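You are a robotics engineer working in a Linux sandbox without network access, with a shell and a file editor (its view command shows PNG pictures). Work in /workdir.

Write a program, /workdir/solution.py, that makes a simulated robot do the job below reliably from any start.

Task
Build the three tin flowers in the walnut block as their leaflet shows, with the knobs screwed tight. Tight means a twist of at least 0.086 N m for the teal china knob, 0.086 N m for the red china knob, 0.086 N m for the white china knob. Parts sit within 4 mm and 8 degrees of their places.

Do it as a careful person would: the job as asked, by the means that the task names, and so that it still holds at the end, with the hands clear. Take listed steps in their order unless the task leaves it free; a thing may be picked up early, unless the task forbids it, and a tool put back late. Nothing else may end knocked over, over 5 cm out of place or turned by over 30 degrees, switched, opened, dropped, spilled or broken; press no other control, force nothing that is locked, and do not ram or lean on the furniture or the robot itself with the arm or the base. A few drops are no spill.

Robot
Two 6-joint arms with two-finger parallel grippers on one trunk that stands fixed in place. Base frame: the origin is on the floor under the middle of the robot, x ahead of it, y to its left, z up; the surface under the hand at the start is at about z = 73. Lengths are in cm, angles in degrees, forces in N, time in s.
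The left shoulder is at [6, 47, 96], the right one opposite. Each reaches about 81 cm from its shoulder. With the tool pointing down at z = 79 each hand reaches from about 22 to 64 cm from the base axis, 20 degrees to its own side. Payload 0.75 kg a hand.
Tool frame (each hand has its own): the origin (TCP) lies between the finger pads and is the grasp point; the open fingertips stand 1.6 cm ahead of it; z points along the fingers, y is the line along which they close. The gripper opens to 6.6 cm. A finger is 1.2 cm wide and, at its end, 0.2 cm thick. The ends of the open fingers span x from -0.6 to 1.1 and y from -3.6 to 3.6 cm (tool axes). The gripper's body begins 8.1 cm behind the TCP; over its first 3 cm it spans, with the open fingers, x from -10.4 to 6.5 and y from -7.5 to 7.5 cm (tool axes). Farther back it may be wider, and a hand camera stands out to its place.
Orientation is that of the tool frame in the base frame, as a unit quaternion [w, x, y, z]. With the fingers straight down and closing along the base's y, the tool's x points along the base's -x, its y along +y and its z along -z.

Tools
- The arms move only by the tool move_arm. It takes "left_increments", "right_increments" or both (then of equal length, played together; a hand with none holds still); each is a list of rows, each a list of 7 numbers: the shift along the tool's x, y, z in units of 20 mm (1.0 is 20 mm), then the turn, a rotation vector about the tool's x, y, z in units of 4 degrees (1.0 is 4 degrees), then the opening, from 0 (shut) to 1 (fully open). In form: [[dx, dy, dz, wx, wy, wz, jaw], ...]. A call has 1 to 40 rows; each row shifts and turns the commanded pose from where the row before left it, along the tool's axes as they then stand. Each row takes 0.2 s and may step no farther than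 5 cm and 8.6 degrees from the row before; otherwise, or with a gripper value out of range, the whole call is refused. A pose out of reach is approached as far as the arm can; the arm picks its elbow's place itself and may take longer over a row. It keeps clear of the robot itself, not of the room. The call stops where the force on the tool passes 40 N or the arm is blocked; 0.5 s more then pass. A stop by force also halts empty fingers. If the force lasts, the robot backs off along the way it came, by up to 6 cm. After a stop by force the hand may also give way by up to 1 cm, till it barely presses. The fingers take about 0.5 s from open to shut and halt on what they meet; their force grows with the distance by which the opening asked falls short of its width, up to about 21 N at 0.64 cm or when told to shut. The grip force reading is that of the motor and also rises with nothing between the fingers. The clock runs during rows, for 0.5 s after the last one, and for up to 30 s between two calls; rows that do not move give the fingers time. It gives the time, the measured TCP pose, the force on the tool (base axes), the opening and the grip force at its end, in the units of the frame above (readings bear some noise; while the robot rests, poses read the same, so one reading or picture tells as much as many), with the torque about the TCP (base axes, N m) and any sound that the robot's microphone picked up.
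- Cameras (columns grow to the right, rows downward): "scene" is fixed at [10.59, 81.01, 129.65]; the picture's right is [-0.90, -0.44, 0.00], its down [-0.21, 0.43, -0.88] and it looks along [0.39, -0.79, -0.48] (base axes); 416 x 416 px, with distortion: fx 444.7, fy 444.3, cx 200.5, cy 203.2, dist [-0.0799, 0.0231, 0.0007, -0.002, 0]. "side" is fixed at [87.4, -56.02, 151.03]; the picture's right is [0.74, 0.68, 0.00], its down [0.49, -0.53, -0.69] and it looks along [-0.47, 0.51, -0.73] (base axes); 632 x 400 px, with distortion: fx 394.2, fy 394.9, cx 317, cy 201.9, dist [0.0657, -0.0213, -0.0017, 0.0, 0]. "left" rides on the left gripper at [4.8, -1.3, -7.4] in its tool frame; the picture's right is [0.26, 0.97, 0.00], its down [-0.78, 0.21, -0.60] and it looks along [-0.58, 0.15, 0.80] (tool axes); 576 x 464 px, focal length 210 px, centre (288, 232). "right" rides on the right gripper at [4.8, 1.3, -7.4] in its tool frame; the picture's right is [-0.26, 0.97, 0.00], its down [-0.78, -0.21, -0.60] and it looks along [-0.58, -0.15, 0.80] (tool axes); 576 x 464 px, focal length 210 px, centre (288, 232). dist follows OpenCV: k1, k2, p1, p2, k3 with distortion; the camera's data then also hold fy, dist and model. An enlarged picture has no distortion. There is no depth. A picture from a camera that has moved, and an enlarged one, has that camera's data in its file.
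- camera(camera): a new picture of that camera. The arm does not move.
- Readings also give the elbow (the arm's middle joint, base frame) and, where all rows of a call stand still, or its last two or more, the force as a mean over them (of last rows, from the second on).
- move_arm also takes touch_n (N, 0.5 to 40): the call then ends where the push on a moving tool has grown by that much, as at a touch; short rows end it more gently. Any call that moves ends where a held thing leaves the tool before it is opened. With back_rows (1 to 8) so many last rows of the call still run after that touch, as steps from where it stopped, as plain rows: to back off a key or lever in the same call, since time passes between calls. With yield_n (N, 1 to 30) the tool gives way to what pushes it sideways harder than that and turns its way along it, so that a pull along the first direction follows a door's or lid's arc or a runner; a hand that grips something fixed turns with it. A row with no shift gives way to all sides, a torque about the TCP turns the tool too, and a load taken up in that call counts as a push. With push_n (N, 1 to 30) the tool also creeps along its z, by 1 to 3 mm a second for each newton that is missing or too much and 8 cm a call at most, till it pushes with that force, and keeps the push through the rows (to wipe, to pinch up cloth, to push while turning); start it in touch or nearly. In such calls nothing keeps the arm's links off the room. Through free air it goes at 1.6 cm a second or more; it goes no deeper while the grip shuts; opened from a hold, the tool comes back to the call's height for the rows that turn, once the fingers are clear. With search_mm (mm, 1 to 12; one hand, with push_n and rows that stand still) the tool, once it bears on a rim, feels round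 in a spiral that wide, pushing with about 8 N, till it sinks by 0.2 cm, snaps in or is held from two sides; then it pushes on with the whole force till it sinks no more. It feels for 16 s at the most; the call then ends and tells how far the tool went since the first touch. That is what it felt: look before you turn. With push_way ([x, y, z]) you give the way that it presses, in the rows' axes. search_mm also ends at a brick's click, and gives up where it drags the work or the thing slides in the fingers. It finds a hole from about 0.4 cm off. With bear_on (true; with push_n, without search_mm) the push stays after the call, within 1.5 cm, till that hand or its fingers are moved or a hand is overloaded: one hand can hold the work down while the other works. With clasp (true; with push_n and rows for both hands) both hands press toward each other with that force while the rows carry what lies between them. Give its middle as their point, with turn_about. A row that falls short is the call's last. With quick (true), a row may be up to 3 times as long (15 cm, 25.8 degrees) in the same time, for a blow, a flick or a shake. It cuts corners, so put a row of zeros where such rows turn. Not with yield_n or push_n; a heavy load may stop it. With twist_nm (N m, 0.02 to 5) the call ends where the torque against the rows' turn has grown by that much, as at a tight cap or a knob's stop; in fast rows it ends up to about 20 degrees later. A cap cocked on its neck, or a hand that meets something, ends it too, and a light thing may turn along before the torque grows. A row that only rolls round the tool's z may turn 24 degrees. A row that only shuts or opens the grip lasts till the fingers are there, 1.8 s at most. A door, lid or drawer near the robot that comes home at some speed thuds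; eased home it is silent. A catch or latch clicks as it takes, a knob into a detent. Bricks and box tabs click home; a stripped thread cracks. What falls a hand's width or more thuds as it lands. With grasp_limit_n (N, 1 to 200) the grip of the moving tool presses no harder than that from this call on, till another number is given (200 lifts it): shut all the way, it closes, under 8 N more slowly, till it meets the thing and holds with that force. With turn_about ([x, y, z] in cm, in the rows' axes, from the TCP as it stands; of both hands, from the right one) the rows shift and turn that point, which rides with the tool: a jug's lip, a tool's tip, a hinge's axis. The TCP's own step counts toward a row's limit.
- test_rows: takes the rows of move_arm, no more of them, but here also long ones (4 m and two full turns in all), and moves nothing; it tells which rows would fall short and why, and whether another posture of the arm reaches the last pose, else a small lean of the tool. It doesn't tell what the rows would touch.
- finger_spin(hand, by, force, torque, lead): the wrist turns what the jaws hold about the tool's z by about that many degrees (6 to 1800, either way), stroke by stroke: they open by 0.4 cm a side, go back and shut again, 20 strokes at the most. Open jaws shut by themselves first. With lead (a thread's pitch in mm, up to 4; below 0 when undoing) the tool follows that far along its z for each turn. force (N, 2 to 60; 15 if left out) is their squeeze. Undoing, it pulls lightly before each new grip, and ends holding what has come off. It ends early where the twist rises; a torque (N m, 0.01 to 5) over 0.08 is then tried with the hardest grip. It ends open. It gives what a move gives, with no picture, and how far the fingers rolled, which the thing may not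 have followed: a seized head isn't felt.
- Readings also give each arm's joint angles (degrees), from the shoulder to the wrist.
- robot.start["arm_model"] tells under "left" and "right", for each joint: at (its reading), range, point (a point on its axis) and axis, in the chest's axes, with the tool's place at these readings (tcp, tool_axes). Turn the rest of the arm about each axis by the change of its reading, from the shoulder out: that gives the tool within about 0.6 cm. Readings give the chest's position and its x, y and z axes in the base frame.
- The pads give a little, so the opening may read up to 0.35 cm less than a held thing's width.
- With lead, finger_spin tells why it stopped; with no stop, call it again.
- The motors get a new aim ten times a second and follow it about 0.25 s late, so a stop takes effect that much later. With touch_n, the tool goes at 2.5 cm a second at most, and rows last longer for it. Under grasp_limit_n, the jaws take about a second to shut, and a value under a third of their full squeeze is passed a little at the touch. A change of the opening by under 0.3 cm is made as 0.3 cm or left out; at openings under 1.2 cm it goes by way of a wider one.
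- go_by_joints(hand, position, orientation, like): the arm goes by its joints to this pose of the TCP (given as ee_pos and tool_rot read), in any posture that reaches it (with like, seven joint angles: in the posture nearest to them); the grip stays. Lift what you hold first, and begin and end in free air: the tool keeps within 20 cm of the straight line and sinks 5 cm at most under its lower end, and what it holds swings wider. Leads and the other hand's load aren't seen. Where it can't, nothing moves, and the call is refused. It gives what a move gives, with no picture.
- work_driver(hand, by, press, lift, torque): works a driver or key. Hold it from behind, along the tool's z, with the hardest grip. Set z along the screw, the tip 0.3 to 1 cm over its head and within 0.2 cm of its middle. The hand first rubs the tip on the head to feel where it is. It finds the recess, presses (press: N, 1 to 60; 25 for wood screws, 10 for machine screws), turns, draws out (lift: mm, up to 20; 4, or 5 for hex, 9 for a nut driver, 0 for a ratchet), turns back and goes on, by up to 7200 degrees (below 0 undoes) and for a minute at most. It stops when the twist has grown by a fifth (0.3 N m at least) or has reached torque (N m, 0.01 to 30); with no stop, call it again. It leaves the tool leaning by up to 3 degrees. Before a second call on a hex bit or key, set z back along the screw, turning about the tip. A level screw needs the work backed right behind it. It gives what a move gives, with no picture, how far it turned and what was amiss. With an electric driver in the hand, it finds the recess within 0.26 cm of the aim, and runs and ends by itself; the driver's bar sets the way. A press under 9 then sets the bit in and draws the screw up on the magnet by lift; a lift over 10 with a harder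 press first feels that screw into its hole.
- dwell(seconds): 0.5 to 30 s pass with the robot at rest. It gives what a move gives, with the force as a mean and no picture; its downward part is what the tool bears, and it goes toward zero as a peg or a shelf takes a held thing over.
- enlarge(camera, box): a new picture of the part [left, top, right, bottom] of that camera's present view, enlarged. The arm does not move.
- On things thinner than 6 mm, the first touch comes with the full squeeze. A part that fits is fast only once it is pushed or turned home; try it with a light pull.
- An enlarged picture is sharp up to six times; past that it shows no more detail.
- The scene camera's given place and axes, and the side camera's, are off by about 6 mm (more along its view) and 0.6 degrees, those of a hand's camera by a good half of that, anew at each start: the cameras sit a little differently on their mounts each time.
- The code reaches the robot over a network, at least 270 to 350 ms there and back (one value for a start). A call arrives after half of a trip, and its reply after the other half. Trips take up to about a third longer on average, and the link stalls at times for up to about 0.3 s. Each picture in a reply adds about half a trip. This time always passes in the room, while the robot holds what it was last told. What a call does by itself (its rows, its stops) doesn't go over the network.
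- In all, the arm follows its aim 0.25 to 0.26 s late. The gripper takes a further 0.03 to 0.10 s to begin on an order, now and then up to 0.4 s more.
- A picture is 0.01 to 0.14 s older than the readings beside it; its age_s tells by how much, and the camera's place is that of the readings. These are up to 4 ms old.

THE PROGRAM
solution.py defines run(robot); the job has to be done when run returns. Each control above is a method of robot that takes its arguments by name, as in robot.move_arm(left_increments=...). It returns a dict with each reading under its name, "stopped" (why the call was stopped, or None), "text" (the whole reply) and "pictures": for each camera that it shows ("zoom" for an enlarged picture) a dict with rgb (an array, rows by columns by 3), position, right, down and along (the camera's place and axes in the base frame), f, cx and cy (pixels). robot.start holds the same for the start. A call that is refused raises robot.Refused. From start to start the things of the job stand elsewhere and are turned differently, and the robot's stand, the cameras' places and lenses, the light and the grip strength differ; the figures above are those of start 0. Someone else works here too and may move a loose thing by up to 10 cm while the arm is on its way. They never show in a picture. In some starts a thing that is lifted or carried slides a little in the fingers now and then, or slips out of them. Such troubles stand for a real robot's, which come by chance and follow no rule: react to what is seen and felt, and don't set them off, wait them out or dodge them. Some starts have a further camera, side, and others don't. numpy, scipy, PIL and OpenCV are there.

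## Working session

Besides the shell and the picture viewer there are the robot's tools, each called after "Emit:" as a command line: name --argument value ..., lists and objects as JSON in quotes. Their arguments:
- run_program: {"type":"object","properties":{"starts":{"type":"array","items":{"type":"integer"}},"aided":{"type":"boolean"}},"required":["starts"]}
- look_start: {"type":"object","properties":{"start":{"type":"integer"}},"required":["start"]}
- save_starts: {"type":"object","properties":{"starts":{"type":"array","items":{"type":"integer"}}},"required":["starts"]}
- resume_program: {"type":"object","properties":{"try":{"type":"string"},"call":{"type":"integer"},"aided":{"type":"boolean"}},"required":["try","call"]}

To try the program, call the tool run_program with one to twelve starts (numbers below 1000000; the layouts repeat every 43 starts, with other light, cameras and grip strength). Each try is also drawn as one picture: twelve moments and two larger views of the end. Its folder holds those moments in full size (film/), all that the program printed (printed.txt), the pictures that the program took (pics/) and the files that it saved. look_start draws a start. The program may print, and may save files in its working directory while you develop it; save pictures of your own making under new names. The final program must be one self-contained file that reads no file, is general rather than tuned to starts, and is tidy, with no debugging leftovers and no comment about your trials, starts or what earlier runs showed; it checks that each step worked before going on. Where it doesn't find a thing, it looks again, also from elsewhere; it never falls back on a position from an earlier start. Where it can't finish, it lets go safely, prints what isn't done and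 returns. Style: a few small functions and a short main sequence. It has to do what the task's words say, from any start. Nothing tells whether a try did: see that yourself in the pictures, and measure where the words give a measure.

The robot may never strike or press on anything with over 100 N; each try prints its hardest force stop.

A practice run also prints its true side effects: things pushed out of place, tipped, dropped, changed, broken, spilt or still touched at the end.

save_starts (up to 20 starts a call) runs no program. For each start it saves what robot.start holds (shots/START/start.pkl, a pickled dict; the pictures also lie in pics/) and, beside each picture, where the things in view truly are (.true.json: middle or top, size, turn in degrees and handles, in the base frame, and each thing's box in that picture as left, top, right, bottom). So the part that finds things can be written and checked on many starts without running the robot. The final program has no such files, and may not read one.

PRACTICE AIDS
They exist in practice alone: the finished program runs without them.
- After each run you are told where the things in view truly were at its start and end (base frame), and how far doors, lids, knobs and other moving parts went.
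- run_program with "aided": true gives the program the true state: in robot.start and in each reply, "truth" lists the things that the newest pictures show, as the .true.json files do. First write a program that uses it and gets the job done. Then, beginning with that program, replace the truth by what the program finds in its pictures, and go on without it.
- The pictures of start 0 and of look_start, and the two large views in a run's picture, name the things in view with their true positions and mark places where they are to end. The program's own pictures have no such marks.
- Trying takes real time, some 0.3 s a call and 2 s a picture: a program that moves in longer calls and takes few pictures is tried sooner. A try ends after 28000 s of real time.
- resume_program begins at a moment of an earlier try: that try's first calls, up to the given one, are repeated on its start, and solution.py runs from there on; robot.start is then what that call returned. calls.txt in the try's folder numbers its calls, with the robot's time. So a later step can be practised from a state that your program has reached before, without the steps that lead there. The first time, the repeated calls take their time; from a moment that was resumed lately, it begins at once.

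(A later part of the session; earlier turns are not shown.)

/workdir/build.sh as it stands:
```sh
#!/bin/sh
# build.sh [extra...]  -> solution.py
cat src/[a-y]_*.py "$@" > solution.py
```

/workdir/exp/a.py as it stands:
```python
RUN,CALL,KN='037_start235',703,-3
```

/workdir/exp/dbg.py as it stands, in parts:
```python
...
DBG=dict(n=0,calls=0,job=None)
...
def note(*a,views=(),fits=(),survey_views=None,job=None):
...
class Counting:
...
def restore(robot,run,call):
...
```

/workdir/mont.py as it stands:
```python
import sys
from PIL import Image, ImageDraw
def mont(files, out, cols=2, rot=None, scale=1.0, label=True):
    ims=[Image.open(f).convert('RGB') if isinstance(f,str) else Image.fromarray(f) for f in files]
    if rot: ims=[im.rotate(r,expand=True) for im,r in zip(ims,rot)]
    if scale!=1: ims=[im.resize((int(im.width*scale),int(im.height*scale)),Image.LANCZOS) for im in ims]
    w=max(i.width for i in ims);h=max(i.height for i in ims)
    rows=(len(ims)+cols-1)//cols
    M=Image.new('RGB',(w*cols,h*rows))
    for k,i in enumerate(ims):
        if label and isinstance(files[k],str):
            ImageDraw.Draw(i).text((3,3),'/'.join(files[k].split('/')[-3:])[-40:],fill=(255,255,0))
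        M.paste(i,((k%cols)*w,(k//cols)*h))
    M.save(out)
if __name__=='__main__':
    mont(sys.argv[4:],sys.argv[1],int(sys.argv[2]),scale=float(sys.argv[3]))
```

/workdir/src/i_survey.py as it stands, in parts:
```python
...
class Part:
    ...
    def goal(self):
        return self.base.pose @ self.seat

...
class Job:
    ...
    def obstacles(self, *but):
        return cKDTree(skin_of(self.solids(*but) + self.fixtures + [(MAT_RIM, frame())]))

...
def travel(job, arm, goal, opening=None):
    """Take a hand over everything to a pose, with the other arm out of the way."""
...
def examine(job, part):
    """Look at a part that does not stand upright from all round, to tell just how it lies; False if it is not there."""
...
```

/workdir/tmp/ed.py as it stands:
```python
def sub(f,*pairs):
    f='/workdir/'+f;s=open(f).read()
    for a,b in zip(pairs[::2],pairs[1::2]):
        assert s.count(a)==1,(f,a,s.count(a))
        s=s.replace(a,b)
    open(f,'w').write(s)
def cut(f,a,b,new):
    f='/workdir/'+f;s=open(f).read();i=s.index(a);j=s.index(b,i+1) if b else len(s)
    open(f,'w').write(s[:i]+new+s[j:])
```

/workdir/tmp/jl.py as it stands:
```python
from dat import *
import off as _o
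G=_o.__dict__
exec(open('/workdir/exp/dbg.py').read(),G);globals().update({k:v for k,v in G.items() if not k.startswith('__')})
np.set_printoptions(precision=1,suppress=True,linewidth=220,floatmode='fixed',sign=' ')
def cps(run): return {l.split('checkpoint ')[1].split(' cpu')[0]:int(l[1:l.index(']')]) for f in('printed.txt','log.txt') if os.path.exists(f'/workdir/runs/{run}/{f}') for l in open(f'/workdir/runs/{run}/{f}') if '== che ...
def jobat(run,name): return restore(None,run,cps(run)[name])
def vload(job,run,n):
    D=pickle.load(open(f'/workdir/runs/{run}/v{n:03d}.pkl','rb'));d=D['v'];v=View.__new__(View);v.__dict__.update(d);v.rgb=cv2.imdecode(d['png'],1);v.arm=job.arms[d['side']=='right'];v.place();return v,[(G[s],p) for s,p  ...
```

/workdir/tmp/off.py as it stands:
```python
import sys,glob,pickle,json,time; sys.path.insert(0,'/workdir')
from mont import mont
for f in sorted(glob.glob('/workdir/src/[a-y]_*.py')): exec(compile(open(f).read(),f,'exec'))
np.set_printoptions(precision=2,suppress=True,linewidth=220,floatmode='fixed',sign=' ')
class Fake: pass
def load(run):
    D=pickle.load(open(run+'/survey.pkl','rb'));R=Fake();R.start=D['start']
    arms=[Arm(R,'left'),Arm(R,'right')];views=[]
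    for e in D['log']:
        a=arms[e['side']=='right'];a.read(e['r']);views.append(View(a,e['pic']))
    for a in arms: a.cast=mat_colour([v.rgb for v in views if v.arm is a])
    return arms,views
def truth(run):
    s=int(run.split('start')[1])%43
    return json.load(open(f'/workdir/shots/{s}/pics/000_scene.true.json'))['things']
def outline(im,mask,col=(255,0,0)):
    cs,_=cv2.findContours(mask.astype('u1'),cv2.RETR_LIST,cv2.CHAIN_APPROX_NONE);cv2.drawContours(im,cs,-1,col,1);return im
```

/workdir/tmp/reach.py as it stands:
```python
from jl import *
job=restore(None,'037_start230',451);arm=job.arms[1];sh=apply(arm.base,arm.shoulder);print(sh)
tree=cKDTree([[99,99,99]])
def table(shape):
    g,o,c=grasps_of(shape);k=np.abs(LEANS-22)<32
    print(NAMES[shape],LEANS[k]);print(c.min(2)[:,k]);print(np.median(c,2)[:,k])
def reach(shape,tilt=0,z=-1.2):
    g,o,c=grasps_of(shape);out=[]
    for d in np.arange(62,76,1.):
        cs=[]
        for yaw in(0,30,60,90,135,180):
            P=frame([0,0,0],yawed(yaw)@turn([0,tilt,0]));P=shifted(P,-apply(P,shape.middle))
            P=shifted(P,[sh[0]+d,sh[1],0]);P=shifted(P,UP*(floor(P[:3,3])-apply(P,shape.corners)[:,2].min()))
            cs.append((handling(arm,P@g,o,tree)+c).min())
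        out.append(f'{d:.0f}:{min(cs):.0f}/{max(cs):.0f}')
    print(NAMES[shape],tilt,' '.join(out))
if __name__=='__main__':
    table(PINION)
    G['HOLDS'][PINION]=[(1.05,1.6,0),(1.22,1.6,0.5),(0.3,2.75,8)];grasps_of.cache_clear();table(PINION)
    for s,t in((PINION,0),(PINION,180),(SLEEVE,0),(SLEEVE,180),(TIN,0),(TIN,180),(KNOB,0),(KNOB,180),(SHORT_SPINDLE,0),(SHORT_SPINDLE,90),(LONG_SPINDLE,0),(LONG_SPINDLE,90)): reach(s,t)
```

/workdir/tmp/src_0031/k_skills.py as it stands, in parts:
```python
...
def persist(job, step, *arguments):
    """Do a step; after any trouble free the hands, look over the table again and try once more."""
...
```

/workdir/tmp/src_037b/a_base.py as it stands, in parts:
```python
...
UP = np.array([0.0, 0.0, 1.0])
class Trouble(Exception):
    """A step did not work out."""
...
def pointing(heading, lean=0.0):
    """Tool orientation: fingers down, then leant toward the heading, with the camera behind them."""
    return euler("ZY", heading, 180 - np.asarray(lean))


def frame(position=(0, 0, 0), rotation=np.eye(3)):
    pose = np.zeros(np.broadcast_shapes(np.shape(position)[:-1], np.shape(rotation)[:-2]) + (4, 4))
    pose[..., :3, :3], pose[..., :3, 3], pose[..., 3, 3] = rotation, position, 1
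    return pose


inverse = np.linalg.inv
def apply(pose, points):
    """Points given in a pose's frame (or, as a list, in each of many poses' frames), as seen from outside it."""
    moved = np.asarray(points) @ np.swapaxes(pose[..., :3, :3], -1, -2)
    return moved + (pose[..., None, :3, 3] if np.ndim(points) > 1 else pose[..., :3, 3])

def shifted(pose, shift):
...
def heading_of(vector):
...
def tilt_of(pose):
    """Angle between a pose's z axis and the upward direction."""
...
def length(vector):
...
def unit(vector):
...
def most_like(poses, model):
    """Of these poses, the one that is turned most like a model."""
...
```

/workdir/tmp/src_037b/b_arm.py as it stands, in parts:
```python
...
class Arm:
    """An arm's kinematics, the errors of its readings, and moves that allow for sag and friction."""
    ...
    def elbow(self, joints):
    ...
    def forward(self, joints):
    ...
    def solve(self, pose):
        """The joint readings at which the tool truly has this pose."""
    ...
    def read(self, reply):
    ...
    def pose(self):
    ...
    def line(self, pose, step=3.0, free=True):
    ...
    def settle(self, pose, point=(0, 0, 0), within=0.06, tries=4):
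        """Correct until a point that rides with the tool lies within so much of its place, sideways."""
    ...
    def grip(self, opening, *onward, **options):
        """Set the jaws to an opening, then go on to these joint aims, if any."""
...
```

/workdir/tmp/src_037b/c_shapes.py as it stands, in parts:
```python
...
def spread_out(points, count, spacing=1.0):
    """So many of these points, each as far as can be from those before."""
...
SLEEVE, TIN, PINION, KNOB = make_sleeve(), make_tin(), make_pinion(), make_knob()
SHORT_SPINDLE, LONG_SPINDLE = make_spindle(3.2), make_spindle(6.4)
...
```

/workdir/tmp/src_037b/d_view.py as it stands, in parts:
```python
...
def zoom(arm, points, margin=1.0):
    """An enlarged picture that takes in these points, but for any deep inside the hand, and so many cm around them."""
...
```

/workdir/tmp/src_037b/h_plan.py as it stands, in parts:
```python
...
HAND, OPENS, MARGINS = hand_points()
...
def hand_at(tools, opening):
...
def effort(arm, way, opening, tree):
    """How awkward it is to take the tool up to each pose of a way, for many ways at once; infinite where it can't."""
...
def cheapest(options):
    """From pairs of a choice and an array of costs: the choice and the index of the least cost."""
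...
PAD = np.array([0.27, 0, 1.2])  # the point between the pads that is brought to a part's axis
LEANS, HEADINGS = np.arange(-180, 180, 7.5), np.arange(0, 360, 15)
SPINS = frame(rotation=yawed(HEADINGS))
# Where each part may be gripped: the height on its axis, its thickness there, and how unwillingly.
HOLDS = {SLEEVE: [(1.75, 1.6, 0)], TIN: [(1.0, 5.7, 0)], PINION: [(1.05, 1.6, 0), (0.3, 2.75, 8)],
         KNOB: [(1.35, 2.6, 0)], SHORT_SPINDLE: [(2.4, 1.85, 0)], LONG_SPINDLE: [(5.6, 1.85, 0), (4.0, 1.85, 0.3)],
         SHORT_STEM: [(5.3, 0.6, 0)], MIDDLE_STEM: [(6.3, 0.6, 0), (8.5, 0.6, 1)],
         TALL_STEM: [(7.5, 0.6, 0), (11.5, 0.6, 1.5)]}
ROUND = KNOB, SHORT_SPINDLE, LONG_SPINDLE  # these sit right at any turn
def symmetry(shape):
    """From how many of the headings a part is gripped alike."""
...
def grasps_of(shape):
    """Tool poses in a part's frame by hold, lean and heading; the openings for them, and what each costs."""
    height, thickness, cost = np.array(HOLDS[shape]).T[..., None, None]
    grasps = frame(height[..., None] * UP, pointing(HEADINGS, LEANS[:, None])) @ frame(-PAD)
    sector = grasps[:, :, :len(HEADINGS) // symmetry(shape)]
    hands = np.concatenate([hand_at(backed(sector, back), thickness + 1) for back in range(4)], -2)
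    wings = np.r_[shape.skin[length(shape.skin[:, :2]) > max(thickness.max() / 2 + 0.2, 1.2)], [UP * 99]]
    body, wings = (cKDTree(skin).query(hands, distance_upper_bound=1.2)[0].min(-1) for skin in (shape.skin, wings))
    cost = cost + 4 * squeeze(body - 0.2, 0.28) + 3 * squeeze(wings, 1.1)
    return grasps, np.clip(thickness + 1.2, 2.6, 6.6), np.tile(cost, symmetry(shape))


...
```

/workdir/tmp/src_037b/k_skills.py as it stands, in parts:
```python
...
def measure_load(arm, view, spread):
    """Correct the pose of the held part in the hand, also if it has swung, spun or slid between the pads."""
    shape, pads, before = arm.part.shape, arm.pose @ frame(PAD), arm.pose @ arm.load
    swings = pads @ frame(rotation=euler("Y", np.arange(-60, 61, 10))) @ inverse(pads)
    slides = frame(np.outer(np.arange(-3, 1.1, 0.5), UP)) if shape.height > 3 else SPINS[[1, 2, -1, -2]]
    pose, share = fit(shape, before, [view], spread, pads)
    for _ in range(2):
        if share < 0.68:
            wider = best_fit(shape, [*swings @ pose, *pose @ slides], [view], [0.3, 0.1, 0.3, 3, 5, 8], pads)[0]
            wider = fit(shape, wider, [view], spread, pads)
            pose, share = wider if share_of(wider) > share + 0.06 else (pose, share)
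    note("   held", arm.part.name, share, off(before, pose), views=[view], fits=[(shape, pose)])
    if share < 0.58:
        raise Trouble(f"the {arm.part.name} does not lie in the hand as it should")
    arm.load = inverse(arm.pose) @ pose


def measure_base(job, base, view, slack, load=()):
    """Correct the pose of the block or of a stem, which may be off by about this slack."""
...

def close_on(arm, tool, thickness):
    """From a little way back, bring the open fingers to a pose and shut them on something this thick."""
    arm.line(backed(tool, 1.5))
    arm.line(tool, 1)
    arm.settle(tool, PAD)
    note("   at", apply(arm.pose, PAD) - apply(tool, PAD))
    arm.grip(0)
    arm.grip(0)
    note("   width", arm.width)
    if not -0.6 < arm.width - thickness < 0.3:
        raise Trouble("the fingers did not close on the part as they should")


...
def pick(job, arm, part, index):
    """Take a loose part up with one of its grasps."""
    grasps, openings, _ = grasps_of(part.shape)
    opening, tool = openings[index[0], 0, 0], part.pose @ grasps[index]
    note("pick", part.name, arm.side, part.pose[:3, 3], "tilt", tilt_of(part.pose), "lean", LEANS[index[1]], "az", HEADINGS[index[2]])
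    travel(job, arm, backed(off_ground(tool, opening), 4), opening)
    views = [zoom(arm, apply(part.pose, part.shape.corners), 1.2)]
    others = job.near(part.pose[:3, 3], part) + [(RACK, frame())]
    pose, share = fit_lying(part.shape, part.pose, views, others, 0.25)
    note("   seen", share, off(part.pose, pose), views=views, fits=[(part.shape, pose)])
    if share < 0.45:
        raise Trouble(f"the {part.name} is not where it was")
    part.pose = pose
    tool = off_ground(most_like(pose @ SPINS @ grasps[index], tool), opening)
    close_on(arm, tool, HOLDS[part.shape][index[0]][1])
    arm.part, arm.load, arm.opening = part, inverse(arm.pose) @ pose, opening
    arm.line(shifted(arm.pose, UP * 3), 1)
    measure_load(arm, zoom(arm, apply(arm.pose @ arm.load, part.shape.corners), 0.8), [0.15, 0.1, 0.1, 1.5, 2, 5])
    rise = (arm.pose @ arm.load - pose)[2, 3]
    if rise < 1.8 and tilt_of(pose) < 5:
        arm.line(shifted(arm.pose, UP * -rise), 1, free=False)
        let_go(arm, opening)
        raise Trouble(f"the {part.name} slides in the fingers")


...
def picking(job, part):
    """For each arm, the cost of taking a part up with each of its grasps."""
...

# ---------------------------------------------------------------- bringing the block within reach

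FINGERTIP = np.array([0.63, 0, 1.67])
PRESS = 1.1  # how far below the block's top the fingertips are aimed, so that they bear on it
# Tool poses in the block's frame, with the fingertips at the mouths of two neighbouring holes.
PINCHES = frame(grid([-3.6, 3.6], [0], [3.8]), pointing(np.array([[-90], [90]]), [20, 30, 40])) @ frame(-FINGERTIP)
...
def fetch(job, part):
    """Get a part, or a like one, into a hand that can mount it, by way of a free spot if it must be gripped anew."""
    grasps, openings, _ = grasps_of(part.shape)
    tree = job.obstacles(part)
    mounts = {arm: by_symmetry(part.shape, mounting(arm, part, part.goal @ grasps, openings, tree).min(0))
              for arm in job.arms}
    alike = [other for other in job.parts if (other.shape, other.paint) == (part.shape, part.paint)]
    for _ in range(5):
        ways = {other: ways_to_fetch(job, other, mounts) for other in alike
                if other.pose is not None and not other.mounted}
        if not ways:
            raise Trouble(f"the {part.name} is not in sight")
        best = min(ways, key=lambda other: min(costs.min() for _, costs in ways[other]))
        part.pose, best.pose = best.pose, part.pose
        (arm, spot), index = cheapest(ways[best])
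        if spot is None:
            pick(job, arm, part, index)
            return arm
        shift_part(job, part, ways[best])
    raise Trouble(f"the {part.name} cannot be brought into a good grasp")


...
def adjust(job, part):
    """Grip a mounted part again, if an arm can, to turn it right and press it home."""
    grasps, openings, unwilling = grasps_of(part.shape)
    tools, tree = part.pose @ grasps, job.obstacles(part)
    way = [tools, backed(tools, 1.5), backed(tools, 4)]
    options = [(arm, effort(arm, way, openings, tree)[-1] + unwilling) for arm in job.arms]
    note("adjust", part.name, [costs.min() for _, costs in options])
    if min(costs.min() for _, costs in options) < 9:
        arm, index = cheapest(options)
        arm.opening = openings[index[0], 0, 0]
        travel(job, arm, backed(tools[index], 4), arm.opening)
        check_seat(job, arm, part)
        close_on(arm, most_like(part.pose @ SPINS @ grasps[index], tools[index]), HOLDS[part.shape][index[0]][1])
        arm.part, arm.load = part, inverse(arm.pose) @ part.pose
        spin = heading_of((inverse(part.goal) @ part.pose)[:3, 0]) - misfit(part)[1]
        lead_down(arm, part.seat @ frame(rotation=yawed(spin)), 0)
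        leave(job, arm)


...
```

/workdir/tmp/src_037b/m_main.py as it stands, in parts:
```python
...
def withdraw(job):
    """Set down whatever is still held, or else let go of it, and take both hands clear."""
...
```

View /workdir/runs/030_start69/film.png

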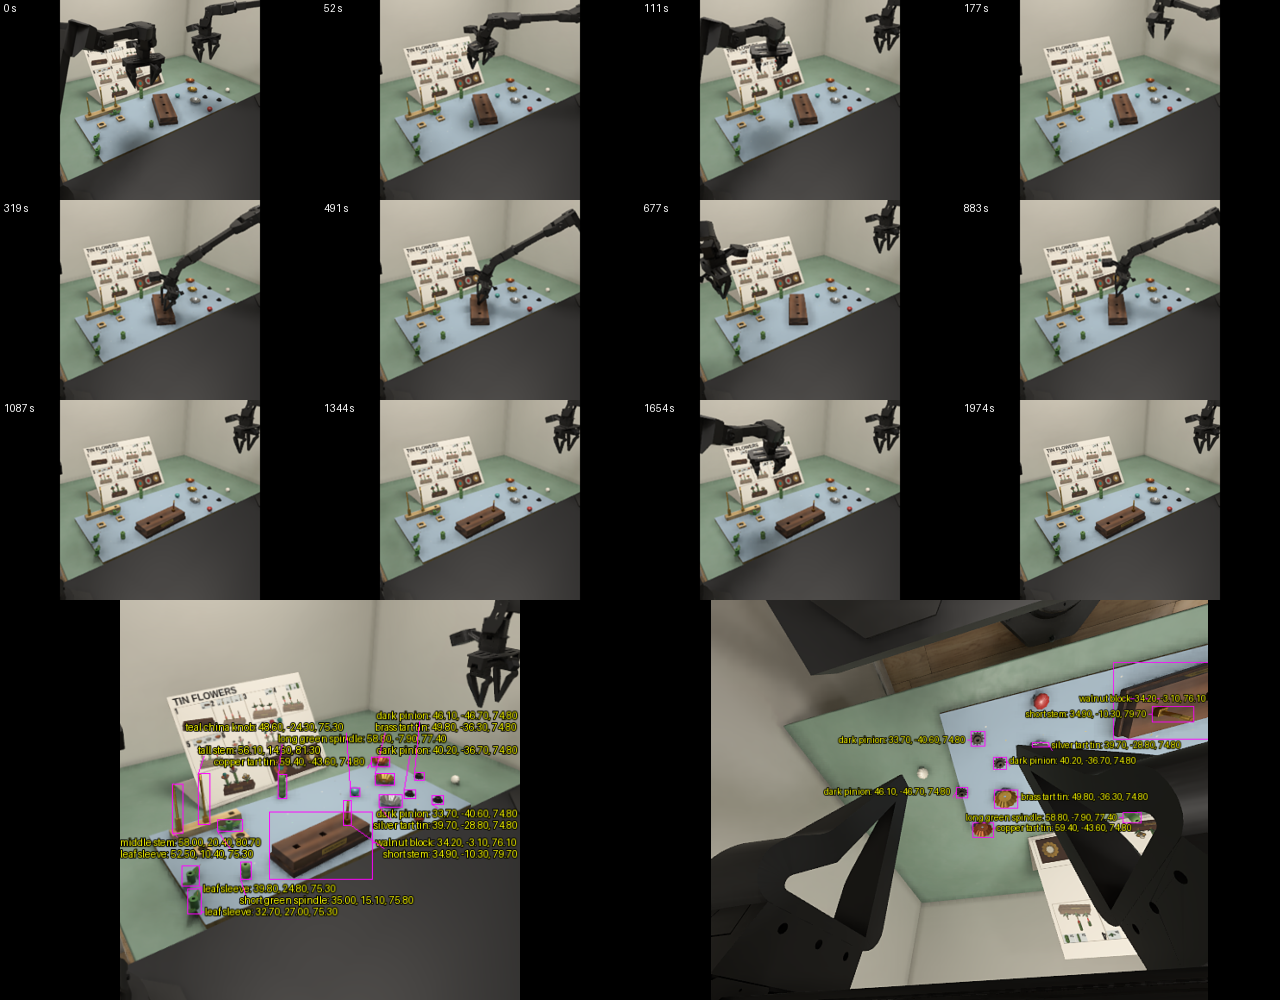

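```bash
cd /workdir/tmp; cat > e3.py <<'EOF'
from ed import *
sub('src/h_plan.py','''PINION: [(1.05, 1.6, 0), (0.3, 2.75, 8)],
         KNOB: [(1.35, 2.6, 0)], SHORT_SPINDLE''','''KNOB: [(1.35, 2.6, 0)],
         PINION: [(1.07, 1.6, 0), (1.22, 1.6, 1.3), (0.3, 2.75, 8)],
         SHORT_SPINDLE''',
'''    return grasps, np.clip(thickness + 1.2, 2.6, 6.6), np.tile(cost, symmetry(shape))
''','''    openings = np.clip(thickness + 1.2, 2.6, 6.6)
    if shape is PINION:
        openings[thickness < 2] = 2.2  # round its hub, the fingers are then too close together to drop past its teeth
    return grasps, openings, np.tile(cost, symmetry(shape))
''')
sub('src/k_skills.py','''    arm.load = inverse(arm.pose) @ pose


def measure_base''','''    arm.load = inverse(arm.pose) @ (most_like(pose @ SPINS, before) if shape in ROUND else pose)


def measure_base''',
'''# ---------------------------------------------------------------- bringing the block within reach

FINGERTIP = np.array([0.63, 0, 1.67])
''','''def rake(job, part):
    """Draw a part that no hand can grip a little way toward an arm, with the fingertips bearing on top of it."""
    points, tree = apply(part.pose, part.shape.corners), job.obstacles(part)
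    covered = (length((points[:, None] - points)[..., :2]) < 0.6) & (points[:, 2] > points[:, None, 2] + 0.4)
    tops = spread_out(points[~covered.any(1)], 16)[:, None, None]
    tools = frame(tops, pointing(HEADINGS, np.arange(0, 55, 6)[:, None])) @ frame(-FINGERTIP)
    off_centre = length((tops - apply(part.pose, part.shape.middle))[..., :2])
    pulls = {arm: 5 * unit((apply(arm.base, arm.shoulder) - points[0]) * [1, 1, 0]) for arm in job.arms}
    arm, index = cheapest((arm, effort(arm, [tools, shifted(tools, pull)], 0.6, tree)[-1] + off_centre)
                          for arm, pull in pulls.items())
    inward = unit(apply(part.pose, part.shape.middle) - tops[index[0], 0, 0]) * [1, 1, 0]
    note("rake", part.name, arm.side, index, tops[index[0], 0, 0] - part.pose[:3, 3])
    tool = tools[index]
    travel(job, arm, shifted(tool, UP * 2), 0.6)
    arm.settle(shifted(tool, UP), FINGERTIP)
    arm.line(shifted(tool, UP * -PRESS), 0.3, free=False)
    note("   pressed", apply(arm.pose, FINGERTIP) - apply(tool, FINGERTIP), arm.reply[arm.side + "_force"], views=[zoom(arm, points, 2)], fits=[part.solid])
    arm.line(shifted(tool, pulls[arm] - UP * PRESS), 0.5, free=False)
    note("   pulled", apply(arm.pose, FINGERTIP) - apply(tool, FINGERTIP), arm.reply[arm.side + "_force"], views=[zoom(arm, points + pulls[arm], 3)], fits=[part.solid])
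    arm.line(shifted(arm.pose, UP * 4))
    part.pose = shifted(part.pose, pulls[arm] / 2)
    if not examine(job, part):
        raise Trouble(f"the {part.name} is not where it was drawn to")


# ---------------------------------------------------------------- bringing the block within reach

''','''PRESS = 1.1  # how far below the block's top the fingertips are aimed, so that they bear on it
''','',
'''        (arm, spot), index = cheapest(ways[best])
''','''        if all(np.isinf(costs.min()) for costs in picking(job, part).values()):
            rake(job, part)
            continue
        (arm, spot), index = cheapest(ways[best])
''','''    inward = unit(apply(part.pose, part.shape.middle) - tops[index[0], 0, 0]) * [1, 1, 0]
''','')
sub('src/h_plan.py','''LEANS, HEADINGS =''','''FINGERTIP = np.array([0.63, 0, 1.67])
PRESS = 1.1  # how far below a top the fingertips are aimed, so that they bear on it
LEANS, HEADINGS =''')
EOF
python3 e3.py; cat > t5.py <<'EOF'
from reach import *
table(PINION);print(grasps_of(PINION)[1].ravel())
for run,call in(('037_start230',451),('037_start238',801)):
    job=restore(None,run,call);part=[p for p in job.parts if not p.mounted][0]
    def stop(*a,**k): raise Trouble('go')
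    G['travel']=stop;G['note']=lambda *a,**k:print(*a)
    t=time.time()
    try: G['rake'](job,part)
    except Trouble as e: print(e,time.time()-t)
EOF
export OMP_NUM_THREADS=1; python3 t5.py; grep -n "HOLDS = " -A6 ../src/h_plan.py
```

```text
[-43.6 -41.8  21.8]
PINION [-7.5  0.0  7.5 15.0 22.5 30.0 37.5 45.0 52.5]
[[ 1.6  1.2  1.0  1.3  2.8  2.4  2.5  2.2  3.6]
 [ 1.4  1.3  1.3  1.4  1.9  1.8  2.0  2.1  2.5]
 [ 8.0  8.0  8.0  8.0  8.0  8.0  8.0  8.0  8.0]]
[[ 1.9  1.3  1.5  2.1  2.9  inf  inf  inf  3.7]
 [ 1.5  1.3  1.4  1.6  1.9  2.2  2.4  2.4  2.7]
 [ 8.0  8.0  8.0  8.0  8.0  8.0  8.0  8.0  8.0]]
[ 2.2  2.2  4.0]
rake tall flower's leaf sleeve left (7, 6, 22) [-1.6  0.7  0.9]
go 0.11107039451599121
no arm gets there without touching something 0.022992610931396484
107:HOLDS = {SLEEVE: [(1.75, 1.6, 0)], TIN: [(1.0, 5.7, 0)], KNOB: [(1.35, 2.6, 0)],
108-         PINION: [(1.07, 1.6, 0), (1.22, 1.6, 1.3), (0.3, 2.75, 8)],
109-         SHORT_SPINDLE: [(2.4, 1.85, 0)], LONG_SPINDLE: [(5.6, 1.85, 0), (4.0, 1.85, 0.3)],
110-         SHORT_STEM: [(5.3, 0.6, 0)], MIDDLE_STEM: [(6.3, 0.6, 0), (8.5, 0.6, 1)],
111-         TALL_STEM: [(7.5, 0.6, 0), (11.5, 0.6, 1.5)]}
112-ROUND = KNOB, SHORT_SPINDLE, LONG_SPINDLE  # these sit right at any turn
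113-
```

```bash
cd /workdir/tmp; cat > e4.py <<'EOF'
from ed import *
sub('src/h_plan.py','''KNOB: [(1.35, 2.6, 0)],
         PINION: [(1.07, 1.6, 0), (1.22, 1.6, 1.3), (0.3, 2.75, 8)],
         SHORT_SPINDLE''','''PINION: [(1.3, 1.6, 0), (0.3, 2.75, 8)],
         KNOB: [(1.35, 2.6, 0)], SHORT_SPINDLE''','''    openings = np.clip(thickness + 1.2, 2.6, 6.6)
    if shape is PINION:
        openings[thickness < 2] = 2.2  # round its hub, the fingers are then too close together to drop past its teeth
    return grasps, openings, np.tile(cost, symmetry(shape))
''','''    return grasps, np.clip(thickness + 1.2, 2.6, 6.6), np.tile(cost, symmetry(shape))
''')
sub('src/k_skills.py','''def close_on(arm, tool, thickness):
    """From a little way back, bring the open fingers to a pose and shut them on something this thick."""
''','''def close_on(arm, tool, part, hold):
    """From a little way back, bring the open fingers to a pose and shut them on a part, at one of its holds."""
    thickness = HOLDS[part.shape][hold][1]
''','''    arm.grip(0)
    arm.grip(0)
    note("   width"''','''    if part.shape is PINION and hold == 0:  # its hub is short: close in over the teeth, then sink onto them
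        arm.grip(thickness + 0.3)
        arm.line(shifted(tool, -0.5 * part.pose[:3, 2]), 0.3, free=False)
        note("   sunk", apply(arm.pose, PAD) - apply(tool, PAD), arm.width)
    arm.grip(0)
    arm.grip(0)
    note("   width"''','close_on(arm, tool, HOLDS[part.shape][index[0]][1])','close_on(arm, tool, part, index[0])',
'tools[index]), HOLDS[part.shape][index[0]][1])','tools[index]), part, index[0])')
EOF
python3 e4.py; cat > t5.py <<'EOF'
from reach import *
table(PINION);reach(PINION,0);reach(PINION,180);reach(PINION,130)
EOF
export OMP_NUM_THREADS=1; python3 t5.py; cd ..; cat > exp/q3.py <<'EOF'
def run(robot):
    robot=Counting(robot);job=restore(robot,RUN,CALL);DBG['budget']=CALL+BUDGET
    try:
        for part in [p for p in job.parts if not p.mounted][:COUNT]: persist(job,build,part)
    except (Trouble,Budget) as t: print('ended',t)
    DBG['budget']=1e9;withdraw(job)
EOF
echo "RUN,CALL,BUDGET,COUNT='037_start238',705,300,1" > exp/a.py; ./build.sh exp/dbg.py exp/q3.py exp/a.py
```

```text
[-43.6 -41.8  21.8]
PINION [-7.5  0.0  7.5 15.0 22.5 30.0 37.5 45.0 52.5]
[[ 0.0  0.0  0.0  0.0  0.1  0.1  0.2  0.3  0.5]
 [ 8.0  8.0  8.0  8.0  8.0  8.0  8.0  8.0  8.0]]
[[ 0.0  0.0  0.0  0.0  0.1  0.2  0.3  0.3  0.5]
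 [ 8.0  8.0  8.0  8.0  8.0  8.0  8.0  8.0  8.0]]
PINION 0 62:0/0 63:0/1 64:1/1 65:1/1 66:1/1 67:1/2 68:2/2 69:2/2 70:3/3 71:4/4 72:inf/inf 73:inf/inf 74:inf/inf 75:inf/inf
PINION 180 62:9/9 63:9/9 64:9/9 65:9/9 66:9/9 67:10/10 68:10/10 69:10/10 70:11/11 71:12/12 72:inf/inf 73:inf/inf 74:inf/inf 75:inf/inf
PINION 130 62:4/9 63:4/10 64:4/11 65:5/12 66:5/13 67:5/14 68:5/16 69:6/17 70:7/20 71:7/20 72:15/inf 73:inf/inf 74:inf/inf 75:inf/inf
```

Emit:
resume_program --try "037_start238" --call 705 --aided true

```text
start 238: the program ran to its end; ended at 1459 s after 25 calls; force stops 0; side effects: none; picture: runs/041_start238/film.png
truly, at the start (base frame, cm): walnut block middle [43.3, -1.1, 76.1], turned -180.0 degrees; middle stem middle [56.0, 36.0, 79.7], turned -90.0 degrees; leaf sleeve middle [32.4, 7.9, 75.3], turned 3.0 degrees; short green spindle middle [51.6, 39.8, 75.8], turned 20.0 degrees; copper tart tin middle [59.4, -29.8, 74.8], turned 55.0 degrees; dark pinion middle [58.4, -0.6, 74.8], turned 148.0 degrees; tall stem middle [56.0, 29.5, 81.3], turned -90.0 degrees; leaf sleeve middle [56.6, 17.7, 75.3], turned 113.0 degrees; long green spindle middle [44.4, 21.8, 77.4], turned -68.0 degrees; silver tart tin middle [36.6, -10.4, 74.8], turned 102.0 degrees; dark pinion middle [29.5, -19.0, 74.8], turned 32.0 degrees; short stem middle [56.0, 23.0, 78.1], turned -90.0 degrees; leaf sleeve middle [37.8, 11.9, 75.3], turned -16.0 degrees; brass tart tin middle [41.4, -32.7, 74.5], turned -29.0 degrees; dark pinion middle [58.4, -12.3, 74.8], turned -3.0 degrees; teal china knob middle [47.9, -9.9, 75.3], turned -90.0 degrees
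truly, at the end (base frame, cm): walnut block middle [34.2, -2.7, 76.1], turned -92.0 degrees; middle stem middle [34.5, 4.5, 81.3], turned 178.0 degrees; leaf sleeve middle [34.0, -9.9, 80.1], turned 132.0 degrees; short green spindle middle [34.5, 4.4, 82.8], turned -26.0 degrees; copper tart tin middle [34.5, 4.5, 85.0], turned 93.0 degrees; dark pinion middle [34.2, -2.7, 88.4], turned -146.0 degrees; tall stem middle [34.2, -2.7, 82.9], turned -92.0 degrees; leaf sleeve middle [34.2, -2.7, 80.1], turned 74.0 degrees; long green spindle middle [34.2, -2.7, 84.4], turned -100.0 degrees; silver tart tin middle [34.2, -2.7, 88.2], turned 63.0 degrees; dark pinion middle [33.9, -10.0, 82.0], turned 12.0 degrees; short stem middle [33.9, -9.9, 79.7], turned 178.0 degrees; leaf sleeve middle [34.6, 4.5, 80.1], turned -61.0 degrees; brass tart tin middle [34.0, -9.9, 81.8], turned 102.0 degrees; dark pinion middle [34.6, 4.5, 85.2], turned 33.0 degrees; teal china knob middle [47.9, -9.9, 75.3], turned -90.0 degrees
```

```bash
cd /workdir; d=$(ls -d runs/*_start238 | tail -1); cat $d/log.txt | cut -c1-200; echo "RUN,CALL,BUDGET,COUNT='037_start230',451,300,1" > exp/a.py; ./build.sh exp/dbg.py exp/q3.py exp/a.py
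```

```text
[705] fetch tall flower's pinion ((left True 7.53) (right True 5.85) (left False 7.41) (left False 9.64) (right False 9.55) (right False 6.42)) (1.05 0.78) 
[705] pick tall flower's pinion right [14.44 -5.61 -0.03] tilt 0.01 lean 37.50 az 285 
[707]    seen 0.83 d[-0.03  0.03  0.01] r[ 0.  -0.   0.2]  #1
[713]    at [0.05 0.11 0.24] 
[715]    sunk [0.21 0.21 0.18] 1.89 
[717]    width 1.47 
[719]    held tall flower's pinion 0.84 d[0.04 0.02 0.08] r[0.  0.  0.3]  #2
[719]    seat 2.24 release 0.00 heading 117.92 
[721]    held tall flower's pinion 0.80 d[-0.07 -0.08 -0.06] r[ 0.  -0.3 -0.2]  #3
[721]    base tall stem 0.84 d[-0.01  0.04  0.  ] r[-0. -0.  0.]  #4
[724]    above [ 0.04 -0.    0.61] 
[725]    engage [-0.01 -0.04 -0.85] (-3.50 -1.50 -3.70) 1.47 
[726]    home [0.01 0.06 0.14] (-2.20 -1.50 -1.10) 1.47 [ 42.24  30.68  84.08  47.06  62.85 -96.26] 
[729]    sits tall flower's pinion 0.82 (0.11 0.35)  #5
```

Emit:
resume_program --try "037_start230" --call 451 --aided true

```text
start 230: the program ran to its end; ended at 1310 s after 300 calls; force stops 0; side effects: none; picture: runs/042_start230/film.png
truly, at the start (base frame, cm): walnut block middle [52.5, -5.0, 76.1], turned -90.0 degrees; middle stem middle [61.0, 26.0, 79.7], turned -90.0 degrees; leaf sleeve middle [67.6, 18.7, 74.1], turned 178.0 degrees; short green spindle middle [39.3, 22.5, 75.8], turned -40.0 degrees; copper tart tin middle [50.8, -49.4, 73.6], turned -102.0 degrees; dark pinion middle [34.2, -10.4, 74.8], turned -22.0 degrees; tall stem middle [61.0, 19.5, 81.3], turned -90.0 degrees; leaf sleeve middle [35.8, 17.4, 75.3], turned -34.0 degrees; long green spindle middle [42.3, 6.4, 77.4], turned -168.0 degrees; silver tart tin middle [44.3, -24.2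, 74.8], turned -80.0 degrees; dark pinion middle [40.6, -12.1, 74.8], turned -15.0 degrees; short stem middle [61.0, 13.0, 78.1], turned -90.0 degrees; leaf sleeve middle [55.7, 34.2, 74.1], turned -99.0 degrees; brass tart tin middle [44.1, -35.0, 74.8], turned 154.0 degrees; dark pinion middle [61.4, -12.6, 74.8], turned -160.0 degrees; teal china knob middle [62.3, -23.8, 75.3], turned 24.0 degrees
truly, at the end (base frame, cm): walnut block middle [39.3, -3.1, 76.1], turned -91.0 degrees; middle stem middle [39.5, 4.1, 81.3], turned 179.0 degrees; leaf sleeve middle [74.4, 20.4, 74.1], turned -149.0 degrees; short green spindle middle [39.3, 22.5, 75.8], turned -40.0 degrees; copper tart tin middle [50.8, -49.4, 73.6], turned -102.0 degrees; dark pinion middle [40.0, -46.8, 73.6], turned -99.0 degrees; tall stem middle [39.4, -3.2, 82.9], turned -91.0 degrees; leaf sleeve middle [39.1, -10.3, 80.1], turned -46.0 degrees; long green spindle middle [44.6, 17.7, 77.4], turned -158.0 degrees; silver tart tin middle [44.3, -24.2, 74.8], turned -80.0 degrees; dark pinion middle [54.3, -34.9, 74.8], turned -39.0 degrees; short stem middle [39.2, -10.3, 79.7], turned 179.0 degrees; leaf sleeve middle [39.5, 4.1, 80.1], turned 119.0 degrees; brass tart tin middle [44.1, -35.0, 74.8], turned 154.0 degrees; dark pinion middle [61.4, -12.6, 74.8], turned -160.0 degrees; teal china knob middle [62.3, -23.8, 75.3], turned 24.0 degrees
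Trouble: no arm gets there without touching something
Trouble: no arm gets there without touching something
ended
```

```bash
cd /workdir; d=$(ls -d runs/*_start230 | tail -1); cat $d/log.txt | cut -c1-200; python3 mont.py tmp/a.png 3 0.8 $d/v00[1-6].jpg
```

```text
[451] fetch tall flower's leaf sleeve ((left True inf) (right True inf)) (0.83 0.81) 
[451] rake tall flower's leaf sleeve left (7 6 22) [-1.63  0.7   0.86] 
[458]    pressed [ 0.18 -0.16 -0.55] (17.70 -7.10 1.50)  #1
[460]    pulled [-4.36  1.73 -0.58] (4.60 -0.80 -1.30)  #2
[467] examine tall flower's leaf sleeve True 0.05 d[ 2.93 -1.09 -0.04] r[0.  0.1 3.4]  #3 #4 #5
[467] fetch tall flower's leaf sleeve ((left True inf) (right True inf)) (0.83 0.81) 
[467] rake tall flower's leaf sleeve left (12 6 22) [-2.56  0.3   1.29] 
[471]    pressed [ 0.08 -0.02 -0.78] (12.00 -3.90 -0.90)  #6
[473]    pulled [-4.35  1.83 -0.7 ] (5.30 -1.50 -0.80)  #7
[480] examine tall flower's leaf sleeve True 0.14 d[ 2.61 -0.83  0.02] r[-0.1 -0.1 10.5]  #8 #9 #10
[480] fetch tall flower's leaf sleeve ((left True inf) (right True inf)) (0.83 0.81) 
[480] rake tall flower's leaf sleeve left (1 6 22) [-2.98 -0.81  1.77] 
[487]    pressed [ 0.16 -0.01 -0.47] (16.90 -7.30 -0.70)  #11
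[489]    pulled [-4.66  1.73 -0.85] (-1.30 0.20 -1.40)  #12
[496] examine tall flower's leaf sleeve True 0.06 d[ 2.51 -0.91  0.01] r[0.1 0.  5.5]  #13 #14 #15
[496] fetch tall flower's leaf sleeve ((left True inf) (right True inf)) (0.83 0.81) 
[496] rake tall flower's leaf sleeve left (1 7 21) [-2.89 -1.09  1.76] 
[503]    pressed [-0.08  0.   -1.16] (18.00 -4.60 -3.40)  #16
[505]    pulled [-4.54  1.79 -1.  ] (4.10 -2.00 -3.00)  #17
[512] examine tall flower's leaf sleeve True 0.14 d[ 2.57 -0.91 -0.02] r[-0.1  0.  10.7]  #18 #19 #20
[512] fetch tall flower's leaf sleeve ((left True inf) (right True inf)) (0.83 0.81) 
[512] TROUBLE no arm gets there without touching something ((left [-33.15  55.68  50.62  19.19  60.34 -54.68] 6.60)) 
[649] surveyed block [-9.66  1.83  0.  ] -91.21 missing () tilted () 
[649] fetch tall flower's leaf sleeve ((left True inf) (right True inf)) (0.83 0.81) 
[649] TROUBLE no arm gets there without touching something () 
```

View /workdir/tmp/a.png

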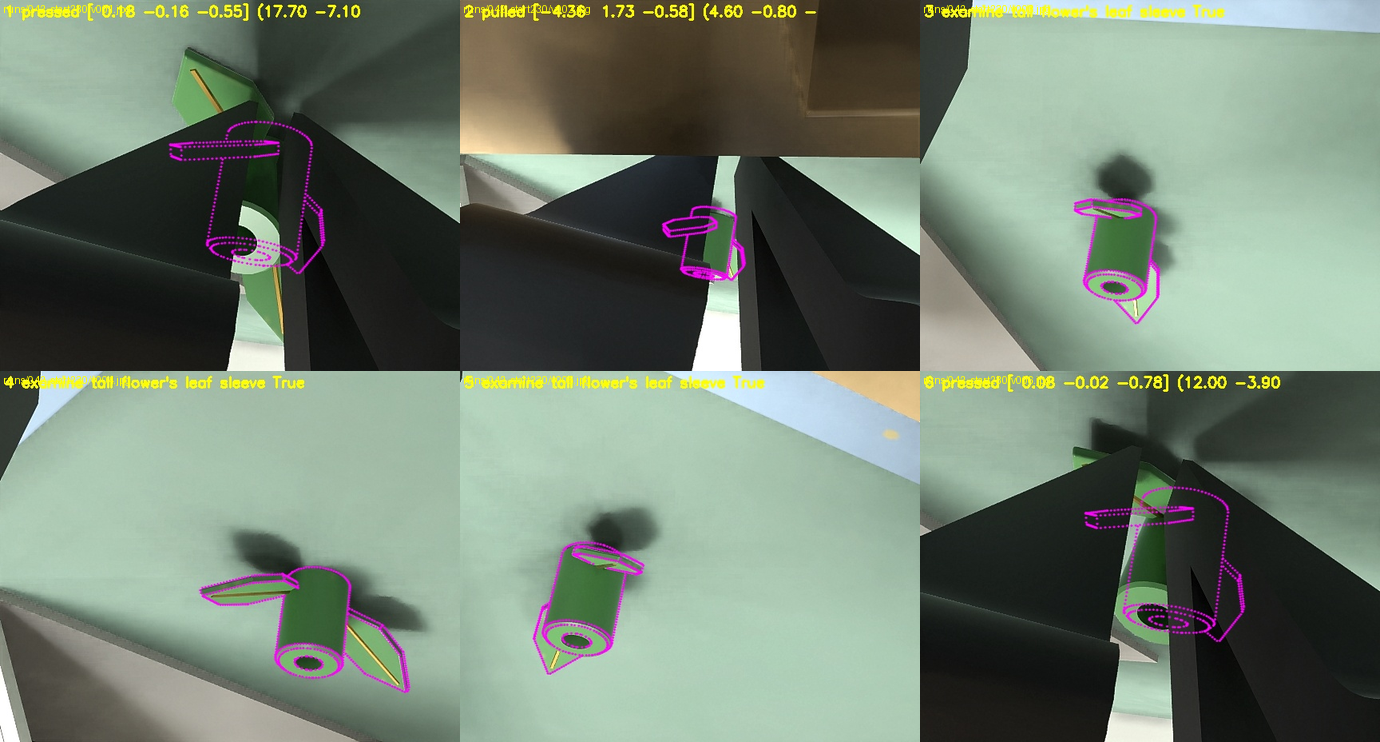

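```bash
cd /workdir/tmp; cat > e5.py <<'EOF'
from ed import *
cut('src/k_skills.py','def rake','# ---------------------------------------------------------------- bringing','')
sub('src/k_skills.py','''        if all(np.isinf(costs.min()) for costs in picking(job, part).values()):
            rake(job, part)
            continue
''','','''# Tool poses in the block's frame''','''FINGERTIP = np.array([0.63, 0, 1.67])
PRESS = 1.1  # how far below the block's top the fingertips are aimed, so that they bear on it
# Tool poses in the block's frame''')
sub('src/h_plan.py','''FINGERTIP = np.array([0.63, 0, 1.67])
PRESS = 1.1  # how far below a top the fingertips are aimed, so that they bear on it
''','')
EOF
python3 e5.py; cat > t6.py <<'EOF'
from jl import *
job=restore(None,'037_start230',451);part=[p for p in job.parts if not p.mounted][0];arm=job.arms[0]
for lim in(35,31,27,23,18):
    Arm.LIMITS[0,2]=lim;c=picking(job,part)[arm];i=np.unravel_index(c.argmin(),c.shape)
    print(lim,c.min(),LEANS[i[1]],HEADINGS[i[2]],arm.solve(part.pose@grasps_of(part.shape)[0][i]),np.isfinite(c).sum())
EOF
export OMP_NUM_THREADS=1; python3 t6.py; grep -h "passed its limit" ../runs/03*/log.txt | sed 's/.*((//' | cut -c1-100
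```

```text
35 inf -180.0 0 [ -22.5  109.6   10.8 -177.4  119.4   22.7] 0
31 inf -180.0 0 [ -22.5  109.6   10.8 -177.4  119.4   22.7] 0
27 inf -180.0 0 [ -22.5  109.6   10.8 -177.4  119.4   22.7] 0
23 inf -180.0 0 [ -22.5  109.6   10.8 -177.4  119.4   22.7] 0
18 inf -180.0 0 [ -22.5  109.6   10.8 -177.4  119.4   22.7] 0
left [-45.14  59.12  34.87 -35.18  94.26  94.93] 6.59)) 
left [-42.48  56.46  34.3  -34.7   99.21  91.56] 6.59)) 
left [-39.99  53.89  33.57 -33.78 103.85  88.03] 6.59)) 
```

```bash
cd /workdir/tmp; sed -n 290,301p ../runs/037_start242/calls.txt; cat > t7.py <<'EOF'
from jl import *
job=jobat('037_start242','tall stem');arm=job.arms[0];J=np.array([-70.17,53.83,52.83,44.71,52.78,-72.85]);T=arm.tool(J)
part=job.parts[3];print(part.name,part.goal[:3,3],part.entry,'pad',apply(T,PAD),'lean',180-tilt_of(T),'heading',heading_of(T[:3,2]))
H=hand_at(T,1.5)
for p in [job.block]+job.parts:
    if p.pose is not None:
        d,i=cKDTree(apply(p.pose,p.shape.skin)).query(H);k=d.argmin()
        if d[k]<3: print(p.name,round(d[k],2),HAND[k])
print(arm.forward(J)[:3,3],apply(arm.forward(J),[0,0,-arm.hand]),arm.elbow(J))
v,f=vload(job,'037_start242',29);print(v.joints)
EOF
export OMP_NUM_THREADS=1; python3 t7.py; cd ..; python3 mont.py tmp/a.png 2 1 runs/037_start242/v028.jpg runs/037_start242/v029.jpg
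```

```text
290 563.6 s move_arm
291 564.0 s enlarge
292 573.9 s move_arm
293 574.2 s enlarge
294 576.5 s move_arm
295 578.1 s move_arm
296 579.8 s move_arm
297 581.5 s move_arm
298 583.3 s move_arm
299 585.1 s move_arm
300 586.9 s move_arm
301 597.3 s move_arm
short flower's leaf sleeve [-9.8 -5.5  4.8] 4.6 pad [-9.9 -5.3 10.8] lean 43.89656563662402 heading -17.096079306724107
short stem 0.85 [ 0.7  0.0  1.7]
[ 38.5 -10.2  86.0] [ 25.1  -6.1 100.3] [  15.4   20.9  108.9]
[-72.0  47.3  57.1  44.7  55.2 -74.5]
```

View /workdir/tmp/a.png

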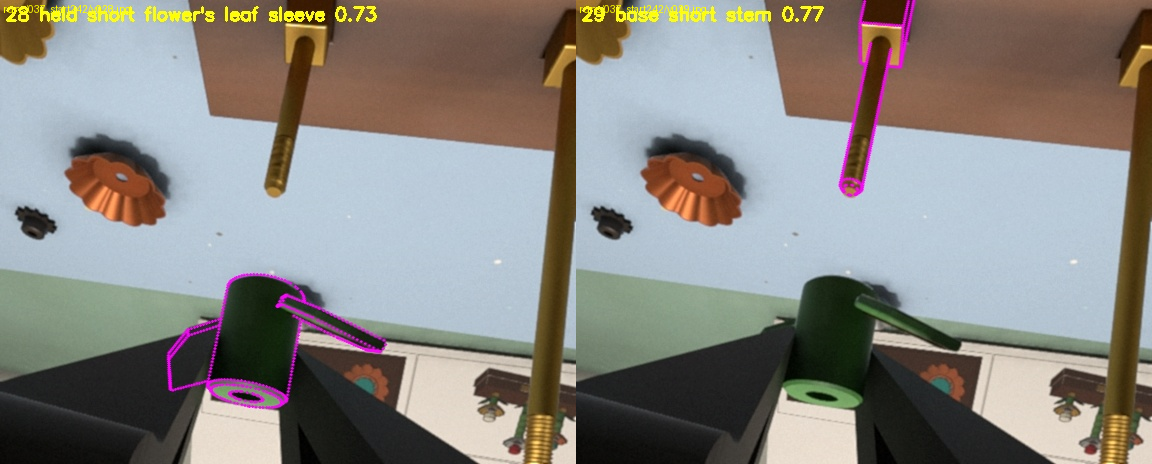

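```bash
cd /workdir/tmp; cat > st.py <<'EOF'
import glob,re,sys,numpy as np
for f in sorted(sum((glob.glob(f'/workdir/runs/{p}*/log.txt') for p in sys.argv[1:]),[])):
    L=open(f).read().split('\n');E=[];N=[]
    for i,l in enumerate(L):
        m=re.match(r'\[(\d+)\]    (at|above) \[(.*?)\]',l)
        if m:
            e=np.array(m[3].split(),float)-[0,0,.5*(m[2]=='above')];E.append(e);N.append(int(m[1])-int(L[i-1][1:L[i-1].index(']')])-2)
    E=np.array(E);N=np.array(N)
    if len(E): print(f.split('/')[-2],len(E),'mean corr %.1f'%N.mean(),'maxed',(N>=4).sum(),'xy>.12:',(np.hypot(*E.T[:2])>.12).sum(),'xy>.2:',(np.hypot(*E.T[:2])>.2).sum(),'z>.22:',(abs(E[:,2])>.22).sum(),'max',abs(E).max(0), 'engages',sum(' above ' in l for l in L))
EOF
python3 st.py 035 037
```

```text
035_start100 37 mean corr 1.9 maxed 11 xy>.12: 5 xy>.2: 1 z>.22: 1 max [0.16 0.2  0.27] engages 17
035_start104 40 mean corr 2.2 maxed 12 xy>.12: 4 xy>.2: 0 z>.22: 4 max [0.16 0.11 0.4 ] engages 20
035_start107 43 mean corr 2.8 maxed 21 xy>.12: 11 xy>.2: 1 z>.22: 5 max [0.16 0.19 0.39] engages 20
035_start108 40 mean corr 2.2 maxed 16 xy>.12: 4 xy>.2: 2 z>.22: 2 max [0.43 0.17 0.25] engages 19
035_start110 41 mean corr 2.0 maxed 12 xy>.12: 2 xy>.2: 0 z>.22: 1 max [0.13 0.11 0.24] engages 18
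035_start155 39 mean corr 2.5 maxed 16 xy>.12: 7 xy>.2: 2 z>.22: 4 max [0.2  0.22 0.35] engages 17
035_start86 41 mean corr 2.5 maxed 17 xy>.12: 9 xy>.2: 5 z>.22: 4 max [0.28 0.23 0.53] engages 20
035_start90 38 mean corr 2.4 maxed 14 xy>.12: 5 xy>.2: 1 z>.22: 2 max [0.15 0.23 0.46] engages 17
035_start92 39 mean corr 2.2 maxed 16 xy>.12: 6 xy>.2: 2 z>.22: 2 max [0.23 0.21 0.43] engages 20
035_start94 38 mean corr 1.9 maxed 11 xy>.12: 5 xy>.2: 1 z>.22: 4 max [0.3  0.16 0.68] engages 18
035_start95 40 mean corr 2.2 maxed 13 xy>.12: 1 xy>.2: 1 z>.22: 1 max [0.14 0.25 0.46] engages 17
035_start98 40 mean corr 2.2 maxed 14 xy>.12: 3 xy>.2: 0 z>.22: 1 max [0.13 0.16 0.23] engages 19
037_start216 39 mean corr 1.8 maxed 13 xy>.12: 4 xy>.2: 0 z>.22: 1 max [0.15 0.14 0.31] engages 20
037_start217 39 mean corr 2.3 maxed 13 xy>.12: 2 xy>.2: 0 z>.22: 0 max [0.13 0.16 0.2 ] engages 18
037_start220 39 mean corr 1.8 maxed 7 xy>.12: 2 xy>.2: 0 z>.22: 0 max [0.16 0.12 0.21] engages 17
037_start222 40 mean corr 2.2 maxed 14 xy>.12: 3 xy>.2: 1 z>.22: 2 max [0.31 0.11 0.71] engages 19
037_start225 37 mean corr 2.0 maxed 11 xy>.12: 4 xy>.2: 3 z>.22: 1 max [0.23 0.26 0.33] engages 17
037_start230 13 mean corr 2.7 maxed 7 xy>.12: 2 xy>.2: 2 z>.22: 2 max [0.16 0.28 0.4 ] engages 5
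037_start232 41 mean corr 2.4 maxed 17 xy>.12: 5 xy>.2: 2 z>.22: 1 max [0.23 0.22 0.24] engages 21
037_start234 40 mean corr 1.8 maxed 10 xy>.12: 2 xy>.2: 1 z>.22: 0 max [0.11 0.19 0.2 ] engages 18
037_start235 38 mean corr 2.3 maxed 17 xy>.12: 4 xy>.2: 0 z>.22: 0 max [0.14 0.15 0.18] engages 18
037_start238 32 mean corr 1.9 maxed 10 xy>.12: 5 xy>.2: 1 z>.22: 1 max [0.13 0.17 0.24] engages 14
037_start241 38 mean corr 2.0 maxed 10 xy>.12: 7 xy>.2: 1 z>.22: 2 max [0.26 0.16 0.37] engages 19
037_start242 43 mean corr 2.2 maxed 14 xy>.12: 6 xy>.2: 1 z>.22: 1 max [0.17 0.18 0.35] engages 18
```

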